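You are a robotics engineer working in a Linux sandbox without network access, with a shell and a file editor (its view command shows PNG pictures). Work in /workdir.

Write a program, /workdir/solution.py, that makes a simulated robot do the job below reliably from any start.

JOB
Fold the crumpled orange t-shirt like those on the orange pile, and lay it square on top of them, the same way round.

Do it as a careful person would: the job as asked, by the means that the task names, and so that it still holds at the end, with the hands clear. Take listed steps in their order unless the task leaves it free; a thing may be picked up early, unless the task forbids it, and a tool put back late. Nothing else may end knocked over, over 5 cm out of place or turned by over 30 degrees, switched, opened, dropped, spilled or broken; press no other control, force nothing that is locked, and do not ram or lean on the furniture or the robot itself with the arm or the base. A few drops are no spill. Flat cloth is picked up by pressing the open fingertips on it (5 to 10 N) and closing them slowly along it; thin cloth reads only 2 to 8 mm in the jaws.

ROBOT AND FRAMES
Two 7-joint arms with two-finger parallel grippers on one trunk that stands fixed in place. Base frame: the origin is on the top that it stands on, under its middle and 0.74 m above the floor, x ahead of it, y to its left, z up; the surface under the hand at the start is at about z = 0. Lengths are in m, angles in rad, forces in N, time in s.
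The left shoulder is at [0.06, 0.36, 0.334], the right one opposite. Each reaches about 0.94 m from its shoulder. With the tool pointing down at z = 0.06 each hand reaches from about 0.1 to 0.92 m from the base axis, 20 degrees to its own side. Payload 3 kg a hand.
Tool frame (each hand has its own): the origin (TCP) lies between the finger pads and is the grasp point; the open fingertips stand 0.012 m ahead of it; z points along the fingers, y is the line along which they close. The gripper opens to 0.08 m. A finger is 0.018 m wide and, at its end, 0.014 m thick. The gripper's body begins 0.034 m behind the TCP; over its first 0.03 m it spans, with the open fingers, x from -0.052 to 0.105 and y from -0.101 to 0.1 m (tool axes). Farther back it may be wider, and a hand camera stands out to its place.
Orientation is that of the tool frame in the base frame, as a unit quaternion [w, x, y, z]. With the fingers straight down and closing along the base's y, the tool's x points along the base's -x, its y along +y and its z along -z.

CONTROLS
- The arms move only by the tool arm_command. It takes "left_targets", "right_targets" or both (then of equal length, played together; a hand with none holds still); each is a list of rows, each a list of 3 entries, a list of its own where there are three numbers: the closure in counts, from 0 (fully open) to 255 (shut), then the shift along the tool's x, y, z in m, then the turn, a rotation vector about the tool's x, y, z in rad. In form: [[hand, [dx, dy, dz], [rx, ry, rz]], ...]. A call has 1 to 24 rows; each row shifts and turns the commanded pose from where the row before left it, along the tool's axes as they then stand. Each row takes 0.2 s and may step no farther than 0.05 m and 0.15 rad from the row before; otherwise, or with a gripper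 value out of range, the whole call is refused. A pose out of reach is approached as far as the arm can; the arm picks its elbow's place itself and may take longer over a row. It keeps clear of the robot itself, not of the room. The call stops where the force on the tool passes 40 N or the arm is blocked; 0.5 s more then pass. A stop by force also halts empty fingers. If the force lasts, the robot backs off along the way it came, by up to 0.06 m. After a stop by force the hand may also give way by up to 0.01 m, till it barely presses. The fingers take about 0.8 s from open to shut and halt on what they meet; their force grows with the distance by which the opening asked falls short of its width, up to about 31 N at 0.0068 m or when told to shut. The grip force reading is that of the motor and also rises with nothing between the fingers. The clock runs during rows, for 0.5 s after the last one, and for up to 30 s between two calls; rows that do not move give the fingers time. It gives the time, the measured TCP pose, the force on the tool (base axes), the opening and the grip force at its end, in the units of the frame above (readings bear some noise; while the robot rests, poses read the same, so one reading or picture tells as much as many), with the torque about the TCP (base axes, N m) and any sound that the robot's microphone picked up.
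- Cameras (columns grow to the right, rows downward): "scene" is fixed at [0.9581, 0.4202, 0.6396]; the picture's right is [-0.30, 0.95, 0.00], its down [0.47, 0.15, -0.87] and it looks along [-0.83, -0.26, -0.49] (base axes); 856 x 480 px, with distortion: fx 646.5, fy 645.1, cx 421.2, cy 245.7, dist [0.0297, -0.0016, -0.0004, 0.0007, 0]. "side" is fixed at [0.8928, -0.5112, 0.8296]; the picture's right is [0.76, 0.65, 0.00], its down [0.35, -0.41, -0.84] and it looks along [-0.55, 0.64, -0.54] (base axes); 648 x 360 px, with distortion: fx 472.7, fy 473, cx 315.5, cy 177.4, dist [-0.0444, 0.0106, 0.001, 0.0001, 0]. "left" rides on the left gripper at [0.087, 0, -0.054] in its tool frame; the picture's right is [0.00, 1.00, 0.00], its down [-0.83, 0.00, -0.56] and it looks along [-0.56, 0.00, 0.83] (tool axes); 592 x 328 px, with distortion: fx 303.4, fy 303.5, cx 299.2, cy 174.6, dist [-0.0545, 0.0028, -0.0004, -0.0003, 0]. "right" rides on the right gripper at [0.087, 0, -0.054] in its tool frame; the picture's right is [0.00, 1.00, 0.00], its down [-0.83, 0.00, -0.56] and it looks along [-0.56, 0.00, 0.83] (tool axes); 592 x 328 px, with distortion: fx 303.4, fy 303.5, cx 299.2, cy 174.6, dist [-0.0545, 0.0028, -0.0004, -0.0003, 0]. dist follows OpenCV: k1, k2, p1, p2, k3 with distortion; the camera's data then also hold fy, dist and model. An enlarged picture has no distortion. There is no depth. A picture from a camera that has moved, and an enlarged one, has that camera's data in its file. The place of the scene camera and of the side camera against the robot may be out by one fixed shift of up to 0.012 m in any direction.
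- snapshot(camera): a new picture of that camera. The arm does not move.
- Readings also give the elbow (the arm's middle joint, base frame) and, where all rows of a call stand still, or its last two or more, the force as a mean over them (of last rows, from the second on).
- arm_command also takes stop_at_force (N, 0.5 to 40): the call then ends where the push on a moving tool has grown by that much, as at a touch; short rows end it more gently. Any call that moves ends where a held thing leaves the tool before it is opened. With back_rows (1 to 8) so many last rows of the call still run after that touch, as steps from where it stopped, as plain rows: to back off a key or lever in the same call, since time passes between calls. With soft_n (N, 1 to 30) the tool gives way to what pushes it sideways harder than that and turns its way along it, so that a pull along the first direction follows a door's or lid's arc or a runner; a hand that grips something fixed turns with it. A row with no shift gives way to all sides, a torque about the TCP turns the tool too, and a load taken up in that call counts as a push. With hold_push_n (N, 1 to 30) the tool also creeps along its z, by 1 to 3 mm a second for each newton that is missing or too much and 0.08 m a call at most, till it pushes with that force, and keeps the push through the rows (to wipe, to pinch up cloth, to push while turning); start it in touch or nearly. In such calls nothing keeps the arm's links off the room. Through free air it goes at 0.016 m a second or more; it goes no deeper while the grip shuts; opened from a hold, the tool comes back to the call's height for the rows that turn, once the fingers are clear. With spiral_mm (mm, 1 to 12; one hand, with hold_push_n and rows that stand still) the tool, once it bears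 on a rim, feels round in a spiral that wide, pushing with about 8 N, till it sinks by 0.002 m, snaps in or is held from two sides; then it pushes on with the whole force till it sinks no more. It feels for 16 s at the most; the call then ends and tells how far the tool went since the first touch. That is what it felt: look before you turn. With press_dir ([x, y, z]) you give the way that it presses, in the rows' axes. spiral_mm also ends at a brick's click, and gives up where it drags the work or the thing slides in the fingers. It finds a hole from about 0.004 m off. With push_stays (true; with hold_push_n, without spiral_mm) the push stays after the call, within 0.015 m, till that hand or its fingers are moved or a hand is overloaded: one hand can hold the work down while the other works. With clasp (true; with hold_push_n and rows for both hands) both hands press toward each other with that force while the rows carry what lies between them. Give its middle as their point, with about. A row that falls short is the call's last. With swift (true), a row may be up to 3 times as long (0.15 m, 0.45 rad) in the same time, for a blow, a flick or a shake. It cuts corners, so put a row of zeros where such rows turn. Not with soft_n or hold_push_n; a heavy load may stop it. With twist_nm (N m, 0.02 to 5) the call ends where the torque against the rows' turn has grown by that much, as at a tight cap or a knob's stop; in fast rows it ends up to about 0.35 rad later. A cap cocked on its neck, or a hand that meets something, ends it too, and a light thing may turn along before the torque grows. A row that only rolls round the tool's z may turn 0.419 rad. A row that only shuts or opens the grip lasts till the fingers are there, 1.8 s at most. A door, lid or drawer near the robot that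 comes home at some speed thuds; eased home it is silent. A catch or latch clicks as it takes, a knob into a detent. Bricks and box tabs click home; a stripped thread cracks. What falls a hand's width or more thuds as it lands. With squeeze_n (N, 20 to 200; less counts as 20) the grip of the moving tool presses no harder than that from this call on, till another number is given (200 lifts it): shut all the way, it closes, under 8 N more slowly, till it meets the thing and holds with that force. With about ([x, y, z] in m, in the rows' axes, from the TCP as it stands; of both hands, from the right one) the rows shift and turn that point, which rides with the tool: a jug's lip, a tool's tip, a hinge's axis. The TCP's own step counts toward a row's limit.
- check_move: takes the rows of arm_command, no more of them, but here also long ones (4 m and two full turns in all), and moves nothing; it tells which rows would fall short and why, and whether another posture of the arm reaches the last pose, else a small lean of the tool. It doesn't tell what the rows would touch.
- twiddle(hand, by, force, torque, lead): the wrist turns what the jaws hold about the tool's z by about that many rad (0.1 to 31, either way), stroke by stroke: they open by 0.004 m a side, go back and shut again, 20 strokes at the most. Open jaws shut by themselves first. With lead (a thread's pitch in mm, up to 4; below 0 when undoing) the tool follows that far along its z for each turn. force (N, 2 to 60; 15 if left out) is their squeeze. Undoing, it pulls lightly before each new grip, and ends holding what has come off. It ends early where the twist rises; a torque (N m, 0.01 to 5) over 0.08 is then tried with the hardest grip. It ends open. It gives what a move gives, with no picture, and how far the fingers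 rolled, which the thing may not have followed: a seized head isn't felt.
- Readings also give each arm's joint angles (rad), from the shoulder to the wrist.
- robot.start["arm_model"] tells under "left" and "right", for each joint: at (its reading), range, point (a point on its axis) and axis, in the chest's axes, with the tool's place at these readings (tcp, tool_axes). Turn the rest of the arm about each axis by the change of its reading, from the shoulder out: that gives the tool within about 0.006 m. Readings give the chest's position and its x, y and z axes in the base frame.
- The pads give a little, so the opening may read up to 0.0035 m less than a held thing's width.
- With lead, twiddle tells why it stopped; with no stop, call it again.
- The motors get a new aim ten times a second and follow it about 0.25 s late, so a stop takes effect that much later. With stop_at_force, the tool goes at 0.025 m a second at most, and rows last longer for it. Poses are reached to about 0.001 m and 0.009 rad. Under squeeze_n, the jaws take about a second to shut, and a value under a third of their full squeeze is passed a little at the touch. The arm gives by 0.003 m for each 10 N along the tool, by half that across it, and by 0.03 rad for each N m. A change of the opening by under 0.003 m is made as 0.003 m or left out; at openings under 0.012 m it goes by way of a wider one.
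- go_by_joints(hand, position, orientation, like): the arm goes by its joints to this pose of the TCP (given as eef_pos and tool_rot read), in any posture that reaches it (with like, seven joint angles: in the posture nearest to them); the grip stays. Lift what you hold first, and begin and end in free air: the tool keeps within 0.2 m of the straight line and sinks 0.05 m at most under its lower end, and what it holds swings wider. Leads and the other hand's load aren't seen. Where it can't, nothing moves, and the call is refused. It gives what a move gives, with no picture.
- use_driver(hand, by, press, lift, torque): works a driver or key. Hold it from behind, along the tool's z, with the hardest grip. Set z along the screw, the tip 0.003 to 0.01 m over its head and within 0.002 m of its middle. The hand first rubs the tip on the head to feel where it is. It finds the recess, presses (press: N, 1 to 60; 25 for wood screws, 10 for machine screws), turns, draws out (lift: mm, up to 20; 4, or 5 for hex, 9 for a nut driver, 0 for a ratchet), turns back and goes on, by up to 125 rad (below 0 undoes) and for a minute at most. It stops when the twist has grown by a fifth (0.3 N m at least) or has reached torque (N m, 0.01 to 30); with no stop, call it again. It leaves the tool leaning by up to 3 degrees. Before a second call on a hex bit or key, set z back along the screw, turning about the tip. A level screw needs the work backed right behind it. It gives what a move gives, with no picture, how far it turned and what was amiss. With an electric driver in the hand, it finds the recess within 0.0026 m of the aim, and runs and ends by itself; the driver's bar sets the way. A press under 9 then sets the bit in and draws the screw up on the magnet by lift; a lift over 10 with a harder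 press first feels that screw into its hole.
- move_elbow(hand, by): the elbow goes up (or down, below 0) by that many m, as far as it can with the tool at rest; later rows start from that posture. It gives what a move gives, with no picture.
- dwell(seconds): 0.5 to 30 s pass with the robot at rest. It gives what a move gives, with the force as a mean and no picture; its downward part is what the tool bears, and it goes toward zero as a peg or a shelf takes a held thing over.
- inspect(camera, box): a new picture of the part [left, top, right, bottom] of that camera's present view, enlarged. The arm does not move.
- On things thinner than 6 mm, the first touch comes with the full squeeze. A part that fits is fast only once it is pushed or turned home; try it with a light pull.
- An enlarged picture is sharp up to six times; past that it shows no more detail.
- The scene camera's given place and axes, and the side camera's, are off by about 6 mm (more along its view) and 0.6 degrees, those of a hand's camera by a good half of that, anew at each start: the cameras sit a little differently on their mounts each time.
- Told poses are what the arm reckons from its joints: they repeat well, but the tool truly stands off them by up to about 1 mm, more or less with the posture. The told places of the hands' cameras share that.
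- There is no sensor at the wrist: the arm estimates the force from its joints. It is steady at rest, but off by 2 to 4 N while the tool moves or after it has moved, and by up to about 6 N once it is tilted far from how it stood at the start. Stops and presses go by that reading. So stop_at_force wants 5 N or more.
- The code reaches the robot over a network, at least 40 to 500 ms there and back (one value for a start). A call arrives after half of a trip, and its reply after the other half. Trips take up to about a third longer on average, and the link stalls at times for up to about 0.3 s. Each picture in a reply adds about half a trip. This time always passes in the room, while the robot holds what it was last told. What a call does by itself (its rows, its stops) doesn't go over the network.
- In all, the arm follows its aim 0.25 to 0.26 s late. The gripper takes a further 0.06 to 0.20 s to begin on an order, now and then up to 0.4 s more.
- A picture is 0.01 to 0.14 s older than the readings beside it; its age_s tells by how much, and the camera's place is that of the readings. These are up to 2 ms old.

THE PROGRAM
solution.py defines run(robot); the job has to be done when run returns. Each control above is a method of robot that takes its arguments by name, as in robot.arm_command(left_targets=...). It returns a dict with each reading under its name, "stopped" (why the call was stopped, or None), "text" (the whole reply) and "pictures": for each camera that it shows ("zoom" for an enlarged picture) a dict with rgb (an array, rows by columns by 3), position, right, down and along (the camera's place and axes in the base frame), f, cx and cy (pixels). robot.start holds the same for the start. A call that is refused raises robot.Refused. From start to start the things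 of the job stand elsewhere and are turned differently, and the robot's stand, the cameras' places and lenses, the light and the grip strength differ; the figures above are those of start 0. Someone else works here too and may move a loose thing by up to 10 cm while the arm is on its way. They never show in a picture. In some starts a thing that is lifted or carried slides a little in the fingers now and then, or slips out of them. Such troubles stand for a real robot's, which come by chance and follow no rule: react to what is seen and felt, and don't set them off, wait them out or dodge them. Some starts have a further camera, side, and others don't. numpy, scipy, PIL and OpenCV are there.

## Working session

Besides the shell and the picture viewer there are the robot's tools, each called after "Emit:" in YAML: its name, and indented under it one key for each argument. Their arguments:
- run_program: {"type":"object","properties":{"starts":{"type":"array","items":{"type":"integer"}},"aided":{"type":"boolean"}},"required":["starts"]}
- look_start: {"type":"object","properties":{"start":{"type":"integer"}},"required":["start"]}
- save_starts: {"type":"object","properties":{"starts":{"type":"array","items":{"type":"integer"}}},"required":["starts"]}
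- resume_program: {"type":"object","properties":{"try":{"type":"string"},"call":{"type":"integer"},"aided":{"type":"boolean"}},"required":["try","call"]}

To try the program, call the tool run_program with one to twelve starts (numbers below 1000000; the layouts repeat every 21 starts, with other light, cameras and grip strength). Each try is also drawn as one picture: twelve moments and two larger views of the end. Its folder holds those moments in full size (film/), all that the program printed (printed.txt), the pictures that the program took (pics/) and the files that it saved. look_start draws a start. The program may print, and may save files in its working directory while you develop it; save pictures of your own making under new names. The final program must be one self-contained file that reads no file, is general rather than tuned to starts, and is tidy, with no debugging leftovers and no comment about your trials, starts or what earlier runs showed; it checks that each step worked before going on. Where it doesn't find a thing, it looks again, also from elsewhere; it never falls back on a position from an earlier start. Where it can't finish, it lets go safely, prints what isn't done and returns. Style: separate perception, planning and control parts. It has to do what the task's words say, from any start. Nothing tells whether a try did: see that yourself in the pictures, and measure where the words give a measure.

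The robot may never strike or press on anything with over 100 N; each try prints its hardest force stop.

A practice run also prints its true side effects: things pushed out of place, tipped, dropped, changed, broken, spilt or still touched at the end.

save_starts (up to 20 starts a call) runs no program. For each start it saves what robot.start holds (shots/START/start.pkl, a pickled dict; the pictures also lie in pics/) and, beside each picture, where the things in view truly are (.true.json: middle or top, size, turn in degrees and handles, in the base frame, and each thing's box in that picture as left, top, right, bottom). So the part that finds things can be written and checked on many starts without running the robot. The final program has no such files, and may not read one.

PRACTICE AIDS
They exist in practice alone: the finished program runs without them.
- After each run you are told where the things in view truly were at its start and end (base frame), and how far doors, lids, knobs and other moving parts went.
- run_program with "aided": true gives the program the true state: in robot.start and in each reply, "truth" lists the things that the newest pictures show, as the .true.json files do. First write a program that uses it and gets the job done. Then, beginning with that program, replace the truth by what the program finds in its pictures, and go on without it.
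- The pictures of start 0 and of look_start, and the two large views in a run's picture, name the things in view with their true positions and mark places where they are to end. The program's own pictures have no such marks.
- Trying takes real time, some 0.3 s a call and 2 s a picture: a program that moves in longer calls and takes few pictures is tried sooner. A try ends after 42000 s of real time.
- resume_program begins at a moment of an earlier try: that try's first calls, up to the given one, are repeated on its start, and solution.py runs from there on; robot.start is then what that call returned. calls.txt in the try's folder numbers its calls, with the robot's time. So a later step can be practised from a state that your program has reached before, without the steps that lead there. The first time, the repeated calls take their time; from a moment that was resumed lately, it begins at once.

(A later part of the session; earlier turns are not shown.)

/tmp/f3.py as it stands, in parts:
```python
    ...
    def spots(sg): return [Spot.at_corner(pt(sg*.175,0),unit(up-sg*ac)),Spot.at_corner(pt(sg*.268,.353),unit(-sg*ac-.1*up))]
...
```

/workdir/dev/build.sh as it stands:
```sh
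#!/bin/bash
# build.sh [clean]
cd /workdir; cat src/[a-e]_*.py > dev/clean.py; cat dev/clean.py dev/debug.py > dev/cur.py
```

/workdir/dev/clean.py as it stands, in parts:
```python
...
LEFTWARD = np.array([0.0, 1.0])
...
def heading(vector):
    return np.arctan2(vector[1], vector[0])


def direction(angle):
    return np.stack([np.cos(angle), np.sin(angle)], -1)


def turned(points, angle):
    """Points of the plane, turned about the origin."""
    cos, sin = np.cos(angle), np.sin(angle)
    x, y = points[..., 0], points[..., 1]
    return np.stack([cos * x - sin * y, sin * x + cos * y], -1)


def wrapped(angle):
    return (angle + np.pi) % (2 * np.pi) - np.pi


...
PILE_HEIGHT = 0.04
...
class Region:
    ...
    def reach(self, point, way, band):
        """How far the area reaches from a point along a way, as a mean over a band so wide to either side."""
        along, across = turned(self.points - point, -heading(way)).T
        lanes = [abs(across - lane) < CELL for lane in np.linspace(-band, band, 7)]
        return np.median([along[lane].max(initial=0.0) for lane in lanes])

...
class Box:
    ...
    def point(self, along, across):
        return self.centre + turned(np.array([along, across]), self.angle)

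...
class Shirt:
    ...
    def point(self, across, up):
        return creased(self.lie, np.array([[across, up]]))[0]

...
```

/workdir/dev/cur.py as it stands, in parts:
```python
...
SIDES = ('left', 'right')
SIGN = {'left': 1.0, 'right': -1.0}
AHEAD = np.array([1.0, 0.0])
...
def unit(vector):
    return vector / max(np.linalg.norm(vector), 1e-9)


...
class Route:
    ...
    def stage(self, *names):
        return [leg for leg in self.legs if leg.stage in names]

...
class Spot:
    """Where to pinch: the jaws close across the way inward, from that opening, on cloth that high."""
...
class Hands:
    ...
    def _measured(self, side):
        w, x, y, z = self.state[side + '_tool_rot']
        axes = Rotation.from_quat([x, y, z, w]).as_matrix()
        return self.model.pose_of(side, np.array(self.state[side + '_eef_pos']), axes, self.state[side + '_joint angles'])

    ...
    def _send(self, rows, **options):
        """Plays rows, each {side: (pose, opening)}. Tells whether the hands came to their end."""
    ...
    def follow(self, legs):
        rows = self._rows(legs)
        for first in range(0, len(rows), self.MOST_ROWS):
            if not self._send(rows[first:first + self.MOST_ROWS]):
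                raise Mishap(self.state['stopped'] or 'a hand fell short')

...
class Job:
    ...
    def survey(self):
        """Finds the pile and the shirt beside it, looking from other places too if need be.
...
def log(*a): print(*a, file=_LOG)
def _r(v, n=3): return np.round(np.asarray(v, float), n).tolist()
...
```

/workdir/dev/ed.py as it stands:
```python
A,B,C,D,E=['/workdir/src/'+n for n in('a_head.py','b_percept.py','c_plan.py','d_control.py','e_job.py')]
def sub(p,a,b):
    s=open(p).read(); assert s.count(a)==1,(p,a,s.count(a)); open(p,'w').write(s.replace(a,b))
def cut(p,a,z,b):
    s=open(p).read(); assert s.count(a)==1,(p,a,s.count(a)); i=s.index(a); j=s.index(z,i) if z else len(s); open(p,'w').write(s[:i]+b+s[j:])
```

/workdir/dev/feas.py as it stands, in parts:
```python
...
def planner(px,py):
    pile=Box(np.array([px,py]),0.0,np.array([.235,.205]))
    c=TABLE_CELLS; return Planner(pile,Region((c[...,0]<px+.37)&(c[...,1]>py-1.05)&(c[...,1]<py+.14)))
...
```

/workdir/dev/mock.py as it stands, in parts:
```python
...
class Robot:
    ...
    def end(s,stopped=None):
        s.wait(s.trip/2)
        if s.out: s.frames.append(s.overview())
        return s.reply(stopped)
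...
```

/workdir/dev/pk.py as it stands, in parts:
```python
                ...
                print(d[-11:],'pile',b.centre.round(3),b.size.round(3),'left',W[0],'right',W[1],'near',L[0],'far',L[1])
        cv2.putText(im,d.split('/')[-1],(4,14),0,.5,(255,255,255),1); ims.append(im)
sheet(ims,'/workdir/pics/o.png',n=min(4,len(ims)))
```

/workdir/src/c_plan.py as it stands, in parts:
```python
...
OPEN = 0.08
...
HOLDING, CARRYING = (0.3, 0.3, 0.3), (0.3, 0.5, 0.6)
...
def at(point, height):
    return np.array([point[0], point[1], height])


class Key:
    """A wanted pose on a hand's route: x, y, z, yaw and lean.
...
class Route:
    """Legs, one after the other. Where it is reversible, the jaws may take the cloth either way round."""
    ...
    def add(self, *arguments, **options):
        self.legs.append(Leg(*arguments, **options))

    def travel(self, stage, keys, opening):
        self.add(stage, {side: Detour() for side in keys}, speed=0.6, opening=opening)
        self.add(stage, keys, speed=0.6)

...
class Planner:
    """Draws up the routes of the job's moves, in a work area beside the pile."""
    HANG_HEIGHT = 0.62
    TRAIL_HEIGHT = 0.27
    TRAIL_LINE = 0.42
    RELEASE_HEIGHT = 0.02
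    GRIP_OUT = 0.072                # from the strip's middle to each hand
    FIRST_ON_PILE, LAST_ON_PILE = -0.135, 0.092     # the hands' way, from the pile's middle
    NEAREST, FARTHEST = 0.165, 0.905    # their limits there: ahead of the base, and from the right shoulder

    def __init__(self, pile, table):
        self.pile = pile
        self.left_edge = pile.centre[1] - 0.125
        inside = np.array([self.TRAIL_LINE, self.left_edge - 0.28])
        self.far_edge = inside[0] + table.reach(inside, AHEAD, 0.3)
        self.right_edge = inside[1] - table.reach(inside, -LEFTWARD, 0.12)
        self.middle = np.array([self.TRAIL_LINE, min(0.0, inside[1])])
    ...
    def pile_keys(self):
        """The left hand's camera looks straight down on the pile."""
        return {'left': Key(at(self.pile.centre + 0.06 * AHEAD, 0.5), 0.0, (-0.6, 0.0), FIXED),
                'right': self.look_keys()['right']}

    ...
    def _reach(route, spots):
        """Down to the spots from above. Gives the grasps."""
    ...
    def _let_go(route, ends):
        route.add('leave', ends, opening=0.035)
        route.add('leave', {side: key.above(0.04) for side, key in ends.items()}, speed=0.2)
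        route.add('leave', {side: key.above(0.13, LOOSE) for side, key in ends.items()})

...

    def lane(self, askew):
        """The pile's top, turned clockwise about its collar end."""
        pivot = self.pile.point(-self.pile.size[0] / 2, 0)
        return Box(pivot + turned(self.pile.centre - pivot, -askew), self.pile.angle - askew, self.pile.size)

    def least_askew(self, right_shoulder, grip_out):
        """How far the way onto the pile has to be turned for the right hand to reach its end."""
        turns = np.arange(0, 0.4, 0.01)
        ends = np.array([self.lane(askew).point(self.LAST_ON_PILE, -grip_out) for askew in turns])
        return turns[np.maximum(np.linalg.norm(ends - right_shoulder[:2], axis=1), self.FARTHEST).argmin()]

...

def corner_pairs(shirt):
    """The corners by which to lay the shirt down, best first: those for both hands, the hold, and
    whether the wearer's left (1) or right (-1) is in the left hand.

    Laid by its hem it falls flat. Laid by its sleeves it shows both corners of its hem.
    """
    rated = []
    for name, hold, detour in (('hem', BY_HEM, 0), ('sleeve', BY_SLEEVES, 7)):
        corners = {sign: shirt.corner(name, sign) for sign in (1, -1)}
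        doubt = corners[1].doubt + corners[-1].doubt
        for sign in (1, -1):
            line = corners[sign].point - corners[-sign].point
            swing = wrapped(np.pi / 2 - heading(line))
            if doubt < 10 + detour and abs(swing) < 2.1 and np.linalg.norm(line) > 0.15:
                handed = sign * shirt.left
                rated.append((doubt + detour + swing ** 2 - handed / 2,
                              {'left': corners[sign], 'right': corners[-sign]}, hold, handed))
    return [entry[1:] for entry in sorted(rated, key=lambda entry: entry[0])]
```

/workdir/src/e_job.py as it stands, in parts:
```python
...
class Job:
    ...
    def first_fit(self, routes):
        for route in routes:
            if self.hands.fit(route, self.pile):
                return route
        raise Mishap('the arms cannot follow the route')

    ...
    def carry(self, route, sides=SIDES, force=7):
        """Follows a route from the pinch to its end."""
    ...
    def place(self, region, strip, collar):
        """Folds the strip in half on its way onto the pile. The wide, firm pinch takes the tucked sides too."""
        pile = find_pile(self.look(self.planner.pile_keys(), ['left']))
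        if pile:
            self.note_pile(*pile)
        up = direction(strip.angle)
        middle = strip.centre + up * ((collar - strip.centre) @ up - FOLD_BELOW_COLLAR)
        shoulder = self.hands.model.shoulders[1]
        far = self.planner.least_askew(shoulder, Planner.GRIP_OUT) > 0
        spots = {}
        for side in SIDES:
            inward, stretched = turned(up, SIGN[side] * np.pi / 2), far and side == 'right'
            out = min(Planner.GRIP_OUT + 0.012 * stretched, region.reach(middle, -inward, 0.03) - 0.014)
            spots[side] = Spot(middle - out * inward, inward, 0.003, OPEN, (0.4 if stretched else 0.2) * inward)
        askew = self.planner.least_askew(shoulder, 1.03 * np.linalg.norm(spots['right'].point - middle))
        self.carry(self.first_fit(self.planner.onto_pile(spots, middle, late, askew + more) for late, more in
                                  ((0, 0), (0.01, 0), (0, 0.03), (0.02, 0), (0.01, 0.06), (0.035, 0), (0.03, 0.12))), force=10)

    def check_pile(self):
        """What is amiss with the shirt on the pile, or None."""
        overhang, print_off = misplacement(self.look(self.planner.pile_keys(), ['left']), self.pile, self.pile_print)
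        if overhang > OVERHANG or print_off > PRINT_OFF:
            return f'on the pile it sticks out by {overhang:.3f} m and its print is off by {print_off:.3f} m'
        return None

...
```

```bash
cd /workdir; PYTHONPATH=dev python3 - <<'EOF'
from ed import *
cut(C,"    def lane(self, askew):","\n\ndef corner_pairs",'''    def last_on_pile(self, short, across=0.0):
        """Where a hand's way onto the pile ends. Short of the fold's place, that is higher and a little to the right."""
        return at(self.pile.point(self.LAST_ON_PILE - short, across - 0.7 * short),
                  PILE_HEIGHT + np.sqrt(0.035 ** 2 + 0.27 * short))

    def shortfall(self, right_shoulder, grip_out):
        """How far short of the fold's place the right hand runs out of reach."""
        shorts = np.arange(0, 0.06, 0.002)
        ends = np.array([self.last_on_pile(short, -grip_out) for short in shorts])
        return shorts[np.maximum(np.linalg.norm(ends - right_shoulder, axis=1), self.FARTHEST).argmin()]

    def onto_pile(self, spots, middle, late, short):
        """Both hands lift the strip by its middle, so that it hangs double, and lay it on the pile from its collar end.

        Where the arms are crowded, the ends touch down so much too late. Where the right hand has to let go
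        so much too soon, the left one finishes alone.
        """
        route = Route(reversible=False)
        grasps = self._reach(route, spots)
        turn = wrapped(self.pile.angle + np.pi / 2 - heading(spots['left'].point - spots['right'].point))

        def keys(position, turn=turn, pitch=0.0):
            return {side: Key(position + at(1.03 * turned(spot.point - middle, turn), 0), turn,
                              turned(np.array(spot.lean), turn) - direction(self.pile.angle) * pitch, CARRYING, grasps[side])
                    for side, spot in spots.items()}

        start = self.pile.point(self.FIRST_ON_PILE, 0)
        start = self.pile.point(self.FIRST_ON_PILE + max(self.NEAREST - start[0], 0) + late, 0.3 * short)
        before, clear = np.array([max(start[0] + 0.05, 0.32), start[1] - 0.03]), PILE_HEIGHT + 0.285
        route.add('lift', keys(at(middle, 0.13), turn=0.0), speed=0.15)
        route.add('lift', keys(at(middle, clear), turn=0.0), speed=0.2)
        route.add('lay', keys(at(before, clear), pitch=0.2), speed=0.17, ease=True)
        route.add('lay', keys(at(start, clear - 0.02), pitch=0.6), speed=0.09, ease=True)
        route.add('lay', keys(at(start, clear - 0.04), pitch=0.6), speed=0.1)
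        route.add('lay', keys(at(self.pile.point(self.LAST_ON_PILE - 0.06, -0.3 * short), PILE_HEIGHT + 0.08 + short),
                              pitch=0.35), speed=0.2)
        ends = keys(self.last_on_pile(0), pitch=0.3)
        if short:
            early = {'left': keys(self.last_on_pile(0, -short) + [0, 0, short / 2], pitch=0.3)['left'],
                     'right': keys(self.last_on_pile(short), pitch=0.3)['right']}
            route.add('lay', early, speed=0.12)
            self._let_go(route, {'right': early['right']})
            del ends['right']
        route.add('leave' if short else 'lay', ends, speed=0.12)
        self._let_go(route, ends)
        route.add('return', {'right': Key(at(self.middle + 0.1 * LEFTWARD, 0.4))})
        route.travel('return', self.pile_keys(), OPEN)
        return route
''')
sub(C,"NEAREST, FARTHEST = 0.165, 0.905 ","NEAREST, FARTHEST = 0.165, 0.937 ")
sub(E,"self.planner.least_askew(shoulder, Planner.GRIP_OUT) > 0","self.planner.shortfall(shoulder, Planner.GRIP_OUT) > 0")
cut(E,"        askew = self.planner","\n\n    def check_pile",'''        short = self.planner.shortfall(shoulder, 1.03 * np.linalg.norm(spots['right'].point - middle))
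        self.carry(self.first_fit(self.planner.onto_pile(spots, middle, late, short + more) for late, more in
                                  ((0, 0), (0.01, 0), (0, 0.006), (0.02, 0), (0.01, 0.012), (0.035, 0), (0.03, 0.025))), force=10)''')
EOF
dev/build.sh; python3 dev/runlocal.py 2 13 0 20 -o /workdir/local/flat -k "dict(bendk=.012,layers=1,h=.014,flat=(.40,-.03,1.5708,True))"; for s in 2 13 0 20; do grep -E "onto_pile|TOP|fit NONE" local/flat/$s/log.txt | cut -c1-200; cat local/flat/$s/warn.txt; echo; done
```

```text
2 sim 70s busy 40s real 45s {'ok': False, 'edges': [31, -57, 22, 44], 'neck': [-88, -34], 'top': 0.0, 'zmax': 0.086} warn 0 | stopped early 
13 sim 73s busy 43s real 45s {'ok': False, 'edges': [55, -17, 37, 24], 'neck': [-66, 5], 'top': 0.0, 'zmax': 0.079} warn 0 | stopped early 
20 sim 65s busy 35s real 35s {'ok': False, 'edges': [25, -14, 21, 23], 'neck': [-95, 14], 'top': 0.0, 'zmax': 0.082} warn 0 | stopped early 
0 sim 79s busy 46s real 46s {'ok': False, 'edges': [43, -33, 35, 60], 'neck': [-65, 84], 'top': 0.0, 'zmax': 0.074} warn 0 | stopped early 
   onto_pile {'left': [0.415, 0.051], 'right': [0.412, -0.104]} [0.0, 0.03] cpu 0.0
   fit NONE cost 29.4 worst [0.0, 2.9, 0.0, 0.0, 0.0, 0.0, 0.0, 2.5] at leg 18.2 cpu 0.4
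   onto_pile {'left': [0.415, 0.051], 'right': [0.412, -0.104]} [0.01, 0.03] cpu 0.0
   fit NONE cost 29.5 worst [0.0, 2.9, 0.0, 0.0, 0.0, 0.0, 0.0, 2.5] at leg 18.2 cpu 0.3
   onto_pile {'left': [0.415, 0.051], 'right': [0.412, -0.104]} [0.0, 0.036] cpu 0.0
   TOP edges out (near, right, far, left) [-0.003, 0.047, 0.031, 0.034] print [0.017, -0.028] 0.0034639999999999996

   onto_pile {'left': [0.412, 0.034], 'right': [0.41, -0.122]} [0.0, 0.03] cpu 0.0
   fit NONE cost 34.4 worst [0.0, 4.1, 0.0, 0.0, 0.0, 0.0, 0.0, 2.4] at leg 18.2 cpu 0.4
   onto_pile {'left': [0.412, 0.034], 'right': [0.41, -0.122]} [0.01, 0.03] cpu 0.0
   fit NONE cost 34.4 worst [0.0, 4.1, 0.0, 0.0, 0.0, 0.0, 0.0, 2.4] at leg 18.2 cpu 0.3
   onto_pile {'left': [0.412, 0.034], 'right': [0.41, -0.122]} [0.0, 0.036] cpu 0.0
   TOP edges out (near, right, far, left) [-0.003, 0.023, 0.035, 0.022] print [0.037, -0.002] 0.0041199999999999995

   onto_pile {'left': [0.411, 0.031], 'right': [0.409, -0.113]} [0.0, 0.0] cpu 0.0
   TOP edges out (near, right, far, left) [-0.003, 0.028, 0.037, 0.048] print [0.027, 0.039] 0.004064

   onto_pile {'left': [0.414, 0.026], 'right': [0.412, -0.118]} [0.0, 0.0] cpu 0.0
   fit NONE cost 51.3 worst [0.0, 0.0, 4.6, 0.0, 0.0, 0.0, 0.0, 2.3] at leg 9.0 cpu 0.3
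   onto_pile {'left': [0.414, 0.026], 'right': [0.412, -0.118]} [0.01, 0.0] cpu 0.0
   TOP edges out (near, right, far, left) [-0.004, 0.012, 0.024, 0.03] print [0.007, 0.011] 0.0042639999999999996
```

```bash
cd /workdir; grep -A40 ">> place" local/flat/0/log.txt | grep -v "^        \[" | cut -c1-200; python3 dev/pk.py local/flat/0 local/flat/2 local/flat/13 local/flat/20
```

```text
>> place t=43.1
   fit ok cost 0.0 worst [0.0, 0.0, 0.0, 0.0, 0.0, 0.0, 0.0, 0.0] at leg 0.5 cpu 0.1
   _send 4 rows t=47.1 real=22 ok {}
        l p=[0.382, 0.526, 0.5] F=[-0.7, 0.2, 0.2] w=0.0800 q=[0.3, -0.3, -0.5, 1.9, -0.3, 2.1, -0.3]
        r p=[0.363, -0.2, 0.64] F=[-1.1, 1.5, 2.4] w=0.0800 q=[0.5, -0.3, -0.1, 1.5, 0.1, 2.2, 0.5]
   pile [0.323, 0.529] 1.2 [0.233, 0.2] print [0.385, 0.53]
   onto_pile {'left': [0.411, 0.031], 'right': [0.409, -0.113]} [0.0, 0.0] cpu 0.0
   fit ok cost 3.1 worst [0.0, 0.7, 0.0, 0.0, 0.0, 0.0, 0.0, 0.1] at leg 14.2 cpu 1.4
   _send 9 rows t=54.3 real=26 ok {}
        l p=[0.412, 0.031, 0.024] F=[-0.7, -0.7, 0.2] w=0.0800 q=[0.4, 0.5, 0.3, 2.5, 0.1, 0.1, -1.0]
        r p=[0.409, -0.113, 0.024] F=[0.8, 0.5, 0.7] w=0.0800 q=[0.8, 0.4, -0.0, 2.5, 1.2, 0.2, -2.0]
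   _send 5 rows t=57.0 real=28 ok {'hold_push_n': 10}
        l p=[0.412, 0.028, 0.014] F=[-0.5, -1.1, -0.5] w=0.0116 q=[0.4, 0.5, 0.3, 2.5, 0.0, 0.0, -0.9]
        r p=[0.409, -0.11, 0.014] F=[-2.1, 1.6, 2.7] w=0.0108 q=[0.7, 0.4, 0.0, 2.5, 1.2, 0.2, -2.1]
   _send 9 rows t=59.8 real=30 ok {}
        l p=[0.411, 0.033, 0.322] F=[-1.4, -3.1, -0.6] w=0.0116 q=[0.2, -0.3, 0.5, 2.4, 0.4, 0.9, -1.1]
        r p=[0.41, -0.115, 0.321] F=[0.0, 3.5, 0.9] w=0.0108 q=[0.9, -0.4, -0.3, 2.6, 0.0, 0.9, -1.0]
   _send 24 rows t=65.5 real=34 ok {}
        l p=[0.192, 0.599, 0.302] F=[-1.6, -3.0, -2.6] w=0.0116 q=[-0.4, -0.5, -0.4, 2.6, -0.4, 1.6, -2.1]
        r p=[0.195, 0.45, 0.303] F=[-1.7, 1.4, 0.6] w=0.0108 q=[1.2, 1.0, 0.1, 0.7, 0.5, 1.3, -0.4]
   _send 12 rows t=68.9 real=37 ok {}
        l p=[0.414, 0.605, 0.072] F=[0.2, -2.1, 0.5] w=0.0116 q=[-0.1, 0.3, -0.4, 2.5, -0.2, 0.6, -1.8]
        r p=[0.416, 0.456, 0.072] F=[0.5, 4.7, 2.3] w=0.0108 q=[1.1, 1.4, 0.2, 0.7, 0.6, 0.5, -1.0]
   _send 15 rows t=73.1 real=40 ok {}
        l p=[0.383, 0.529, 0.496] F=[-1.0, -0.5, -0.4] w=0.0800 q=[-0.2, -0.2, -0.2, 1.9, -0.2, 2.1, -0.4]
        r p=[0.363, -0.2, 0.636] F=[0.3, 1.1, 1.8] w=0.0800 q=[1.2, -0.4, -0.6, 1.6, 0.0, 2.2, 0.7]
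   TOP edges out (near, right, far, left) [-0.003, 0.028, 0.037, 0.048] print [0.027, 0.039] 0.004064
   check on the pile it sticks out by 0.043 m and its print is off by 0.038 m
zoom failed 'scene'
zoom failed 'side'
ocal/flat/0 pile [0.323 0.529] [0.233 0.2  ] left [97, 116, 143, 136, 129] right [96, 95, 126, 113, 108] near [111, 109, 110, 109, 112] far [150, 152, 149, 140, 137]
ocal/flat/2 pile [0.367 0.583] [0.233 0.201] left [95, 97, 132, 121, 105] right [96, 122, 143, 140, 130] near [112, 112, 113, 112, 112] far [133, 139, 132, 140, 147]
cal/flat/13 pile [0.373 0.582] [0.235 0.201] left [97, 97, 122, 113, 99] right [96, 96, 121, 122, 116] near [111, 112, 112, 113, 111] far [146, 143, 153, 146, 148]
cal/flat/20 pile [0.27  0.527] [0.232 0.202] left [95, 109, 129, 117, 111] right [97, 109, 107, 105, 99] near [112, 110, 110, 110, 108] far [138, 136, 138, 136, 136]Traceback (most recent call last):
  File "/workdir/dev/pk.py", line 21, in <module>
    sheet(ims,'/workdir/pics/o.png',n=min(4,len(ims)))
    ~~~~~^^^^^^^^^^^^^^^^^^^^^^^^^^^^^^^^^^^^^^^^^^^^^
  File "/workdir/dev/tp.py", line 19, in sheet
    ims=ims+[ims[0]*0]*(-len(ims)%n); cv2.imwrite(f,np.vstack([np.hstack(ims[i:i+n]) for i in range(0,len(ims),n)])[:,:,::-1])
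                                                               ~~~~~~~~~^^^^^^^^^^^^
    return _nx.concatenate(arrs, 1, dtype=dtype, casting=casting)
           ~~~~~~~~~~~~~~~^^^^^^^^^^^^^^^^^^^^^^^^^^^^^^^^^^^^^^^
ValueError: all the input array dimensions except for the concatenation axis must match exactly, but along dimension 0, the array at index 0 has size 400 and the array at index 1 has size 401
```

View /workdir/local/flat/0/film.png

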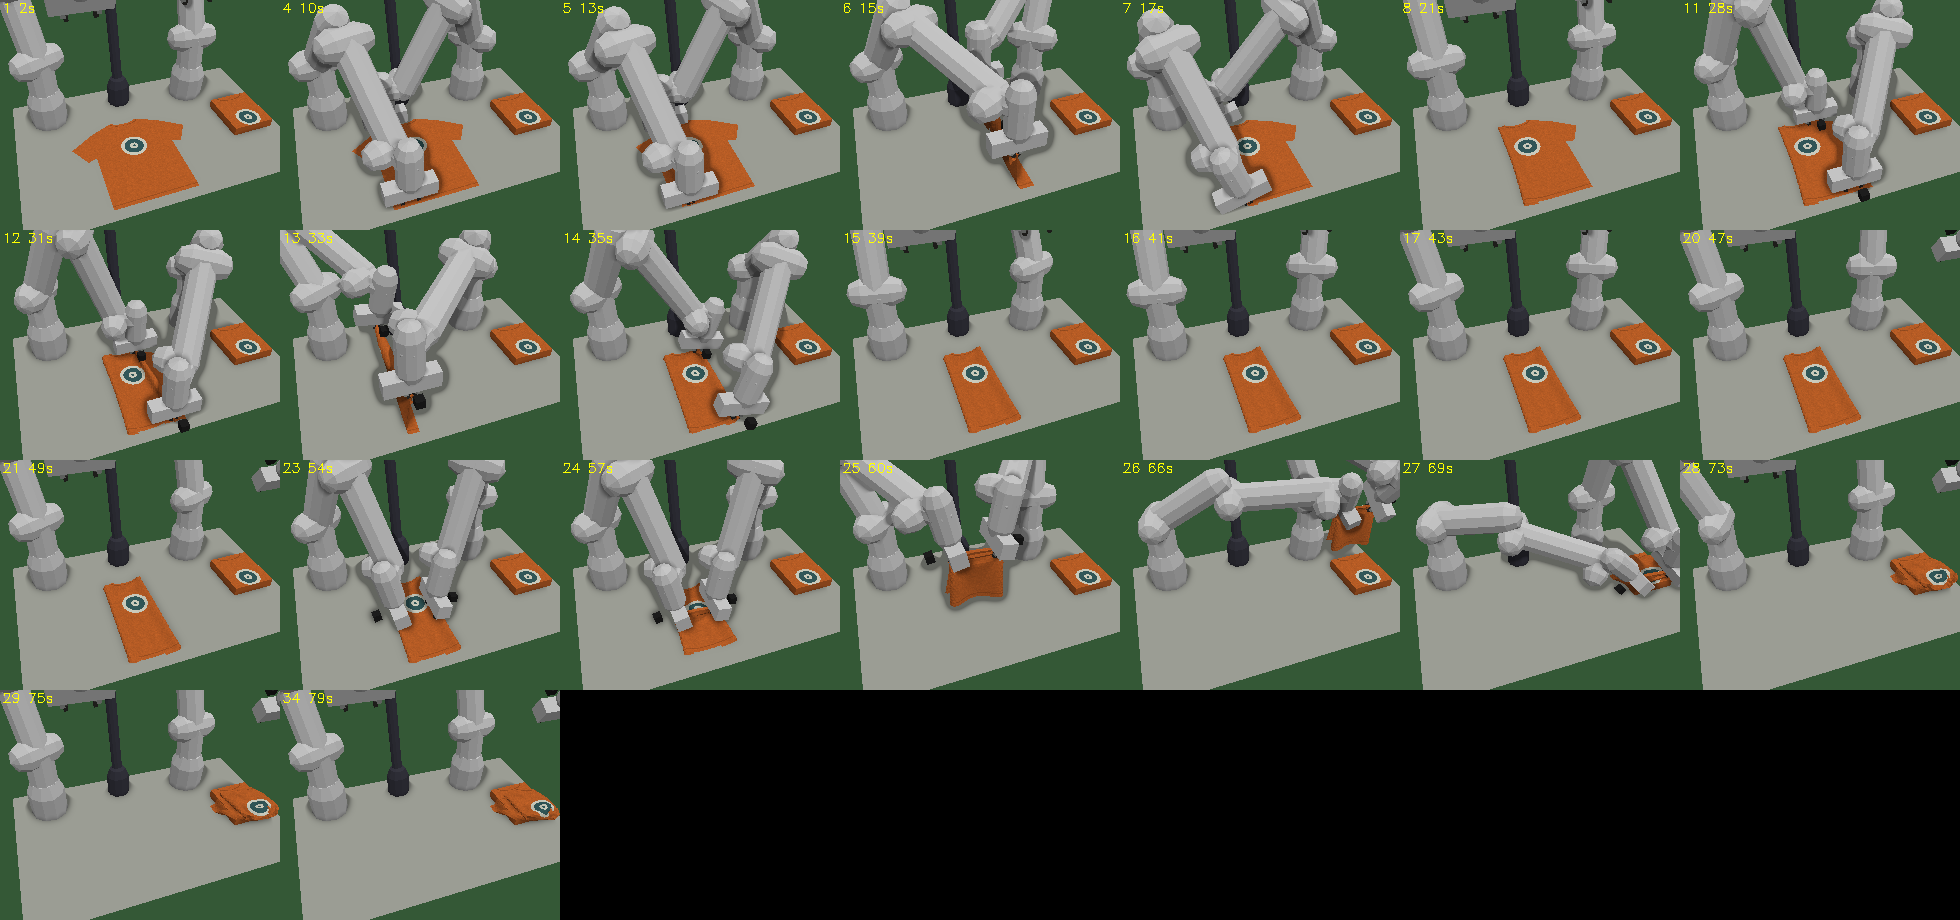

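```bash
cd /workdir; sed -i 's/ims.append(im)$/ims.append(cv2.resize(im,(400,400)))/' dev/pk.py; cat > dev/probe9.py <<'EOF'

def run(robot):
    global _TRUTH; _TRUTH = False
    job = Job(robot); H = job.hands; job.survey(); P = job.planner
    shoulder = H.model.shoulders[1]; log('shoulder', _r(shoulder))
    far = P.shortfall(shoulder, Planner.GRIP_OUT) > 0
    middle, up, spots = np.array([.44, -.03]), -AHEAD, {}
    for side in SIDES:
        inward, stretched = turned(up, SIGN[side] * np.pi / 2), far and side == 'right'
        spots[side] = Spot(middle - (.072 + .012 * stretched) * inward, inward, 0.11, OPEN, (0.4 if stretched else 0.2) * inward)
    short = P.shortfall(shoulder, 1.03 * np.linalg.norm(spots['right'].point - middle))
    route = job.first_fit(P.onto_pile(spots, middle, late, short + more) for late, more in ((0, 0), (0.01, 0), (0, 0.006), (0.02, 0), (0.01, 0.012), (0.035, 0), (0.03, 0.025)))
    for l in route.legs: log('   ', l.stage, {k[0]: _r(v) for k, v in l.poses.items()})
    try:
        H.follow(route.stage('reach', 'lift')); H.follow(route.stage('lay'))
        log('dist', np.linalg.norm(np.array(H.state['right_eef_pos']) - shoulder), 'aim', _r(H.aim['right']), 'is', _r(H._measured('right')))
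        if far:
            keep = H.aim['right'].copy()
            log(H._send([{'left': (H.aim['left'] + [0, .04 * k, .05 * k, 0, 0, 0], .03)} for k in (1, 2)]))
            for _ in range(6):
                pose = H.aim['right'].copy(); pose[:2] += unit(pose[:2] - shoulder[:2]) * .004
                H._send([{'right': (pose, .03)}]); log('dist', np.linalg.norm(np.array(H.state['right_eef_pos']) - shoulder), 'aim', _r(pose), 'is', _r(H._measured('right')), _r(H.state['right_joint angles'], 2), H.state['stopped'], H.state['text'][:160])
                if H.state['stopped']: break
            H._send([{'right': (keep, .03)}])
            return
        H.follow(route.stage('leave', 'return'))
    except Mishap as m: log('MISHAP', m, H.state['text'][:400])
EOF
cat dev/cur.py dev/probe9.py > solution.py
```

```text
(no output)
```

Emit:
run_program:
  starts: [2,13,20,0]
  aided: true

```text
start 2: the program ran to its end; ended at 35 s after 16 calls; force stops 0; side effects: none; picture: runs/017_start2/film.png
truly, at the start (base frame, m): orange t-shirt middle [0.361, 0.187, 0.032], its own corners (two of the hem, then the upper outer ends) [[0.305, 0.213, 0.002], [0.368, 0.172, 0.001], [0.391, 0.079, 0.007], [0.311, 0.131, 0.013]], the middle of its top edge [0.392, 0.07, 0.004], 19% lying open; folded orange t-shirt middle [0.369, 0.578, 0.031], turned 91.0 degrees; folded orange t-shirt middle [0.371, 0.586, 0.01], turned 89.0 degrees
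truly, at the end (base frame, m): orange t-shirt middle [0.361, 0.187, 0.032], its own corners (two of the hem, then the upper outer ends) [[0.305, 0.213, 0.002], [0.368, 0.172, 0.001], [0.391, 0.079, 0.007], [0.311, 0.131, 0.013]], the middle of its top edge [0.392, 0.07, 0.004], 19% lying open; folded orange t-shirt middle [0.369, 0.578, 0.031], turned 91.0 degrees; folded orange t-shirt middle [0.371, 0.586, 0.01], turned 89.0 degrees; shrink tunnel roller middle [0.365, 1.0, 0.04], turned to 0.0 degrees (shut 0.0, open 360.0); shrink tunnel roller middle [0.3, 1.0, 0.04], turned to 0.0 degrees (shut 0.0, open 360.0); shrink tunnel roller middle [0.235, 1.0, 0.04], turned to 0.0 degrees (shut 0.0, open 360.0); shrink tunnel roller middle [0.17, 1.0, 0.04], turned to 0.0 degrees (shut 0.0, open 360.0)
truly, parts that move: shrink tunnel roller turns from 0 (shut) to 360 (open) degrees: 0 at the start, 0 to 0 on the way, 0 at the end; shrink tunnel roller turns from 0 (shut) to 360 (open) degrees: 0 at the start, 0 to 0 on the way, 0 at the end; shrink tunnel roller turns from 0 (shut) to 360 (open) degrees: 0 at the start, 0 to 0 on the way, 0 at the end; shrink tunnel roller turns from 0 (shut) to 360 (open) degrees: 0 at the start, 0 to 0 on the way, 0 at the end; shrink tunnel roller turns from 0 (shut) to 360 (open) degrees: 0 at the start, 0 to 0 on the way, 0 at the end

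start 13: the program ran to its end; ended at 28 s after 15 calls; force stops 0; side effects: none; picture: runs/017_start13/film.png
truly, at the start (base frame, m): orange t-shirt middle [0.366, 0.217, 0.032], its own corners (two of the hem, then the upper outer ends) [[0.324, 0.262, 0.002], [0.367, 0.199, 0.001], [0.353, 0.105, 0.007], [0.299, 0.183, 0.013]], the middle of its top edge [0.351, 0.096, 0.004], 19% lying open; folded orange t-shirt middle [0.369, 0.578, 0.031], turned 91.0 degrees; folded orange t-shirt middle [0.371, 0.586, 0.01], turned 89.0 degrees
truly, at the end (base frame, m): orange t-shirt middle [0.366, 0.217, 0.032], its own corners (two of the hem, then the upper outer ends) [[0.324, 0.262, 0.002], [0.367, 0.199, 0.001], [0.353, 0.105, 0.007], [0.299, 0.183, 0.013]], the middle of its top edge [0.351, 0.096, 0.004], 19% lying open; folded orange t-shirt middle [0.369, 0.578, 0.031], turned 91.0 degrees; folded orange t-shirt middle [0.371, 0.586, 0.01], turned 89.0 degrees; shrink tunnel roller middle [0.365, 1.0, 0.04], turned to 0.0 degrees (shut 0.0, open 360.0); shrink tunnel roller middle [0.3, 1.0, 0.04], turned to 0.0 degrees (shut 0.0, open 360.0); shrink tunnel roller middle [0.235, 1.0, 0.04], turned to 0.0 degrees (shut 0.0, open 360.0); shrink tunnel roller middle [0.17, 1.0, 0.04], turned to 0.0 degrees (shut 0.0, open 360.0)
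truly, parts that move: shrink tunnel roller turns from 0 (shut) to 360 (open) degrees: 0 at the start, 0 to 0 on the way, 0 at the end; shrink tunnel roller turns from 0 (shut) to 360 (open) degrees: 0 at the start, 0 to 0 on the way, 0 at the end; shrink tunnel roller turns from 0 (shut) to 360 (open) degrees: 0 at the start, 0 to 0 on the way, 0 at the end; shrink tunnel roller turns from 0 (shut) to 360 (open) degrees: 0 at the start, 0 to 0 on the way, 0 at the end

start 20: the program ran to its end; ended at 16 s after 6 calls; force stops 0; side effects: none; picture: runs/017_start20/film.png
truly, at the start (base frame, m): orange t-shirt middle [0.258, 0.169, 0.032], its own corners (two of the hem, then the upper outer ends) [[0.203, 0.195, 0.002], [0.265, 0.153, 0.001], [0.286, 0.06, 0.007], [0.208, 0.113, 0.013]], the middle of its top edge [0.288, 0.051, 0.004], 19% lying open; folded orange t-shirt middle [0.269, 0.528, 0.031], turned 91.0 degrees; folded orange t-shirt middle [0.271, 0.536, 0.01], turned 89.0 degrees
truly, at the end (base frame, m): orange t-shirt middle [0.258, 0.169, 0.032], its own corners (two of the hem, then the upper outer ends) [[0.203, 0.195, 0.002], [0.265, 0.153, 0.001], [0.286, 0.06, 0.007], [0.208, 0.113, 0.013]], the middle of its top edge [0.288, 0.051, 0.004], 19% lying open; folded orange t-shirt middle [0.269, 0.528, 0.031], turned 91.0 degrees; folded orange t-shirt middle [0.271, 0.536, 0.01], turned 89.0 degrees

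start 0: the program ran to its end; ended at 28 s after 8 calls; force stops 0; side effects: none; picture: runs/017_start0/film.png
truly, at the start (base frame, m): orange t-shirt middle [0.316, 0.18, 0.032], its own corners (two of the hem, then the upper outer ends) [[0.282, 0.232, 0.002], [0.313, 0.163, 0.001], [0.282, 0.073, 0.007], [0.243, 0.159, 0.013]], the middle of its top edge [0.279, 0.064, 0.004], 19% lying open; folded orange t-shirt middle [0.319, 0.528, 0.031], turned 91.0 degrees; folded orange t-shirt middle [0.321, 0.536, 0.01], turned 89.0 degrees
truly, at the end (base frame, m): orange t-shirt middle [0.316, 0.18, 0.032], its own corners (two of the hem, then the upper outer ends) [[0.282, 0.232, 0.002], [0.313, 0.163, 0.001], [0.282, 0.073, 0.007], [0.243, 0.159, 0.013]], the middle of its top edge [0.279, 0.064, 0.004], 19% lying open
truly, parts that move: shrink tunnel roller turns from 0 (shut) to 360 (open) degrees: 0 at the start, 0 to 0 on the way, 0 at the end; shrink tunnel roller turns from 0 (shut) to 360 (open) degrees: 0 at the start, 0 to 0 on the way, 0 at the end; shrink tunnel roller turns from 0 (shut) to 360 (open) degrees: 0 at the start, 0 to 0 on the way, 0 at the end; shrink tunnel roller turns from 0 (shut) to 360 (open) degrees: 0 at the start, 0 to 0 on the way, 0 at the end
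```

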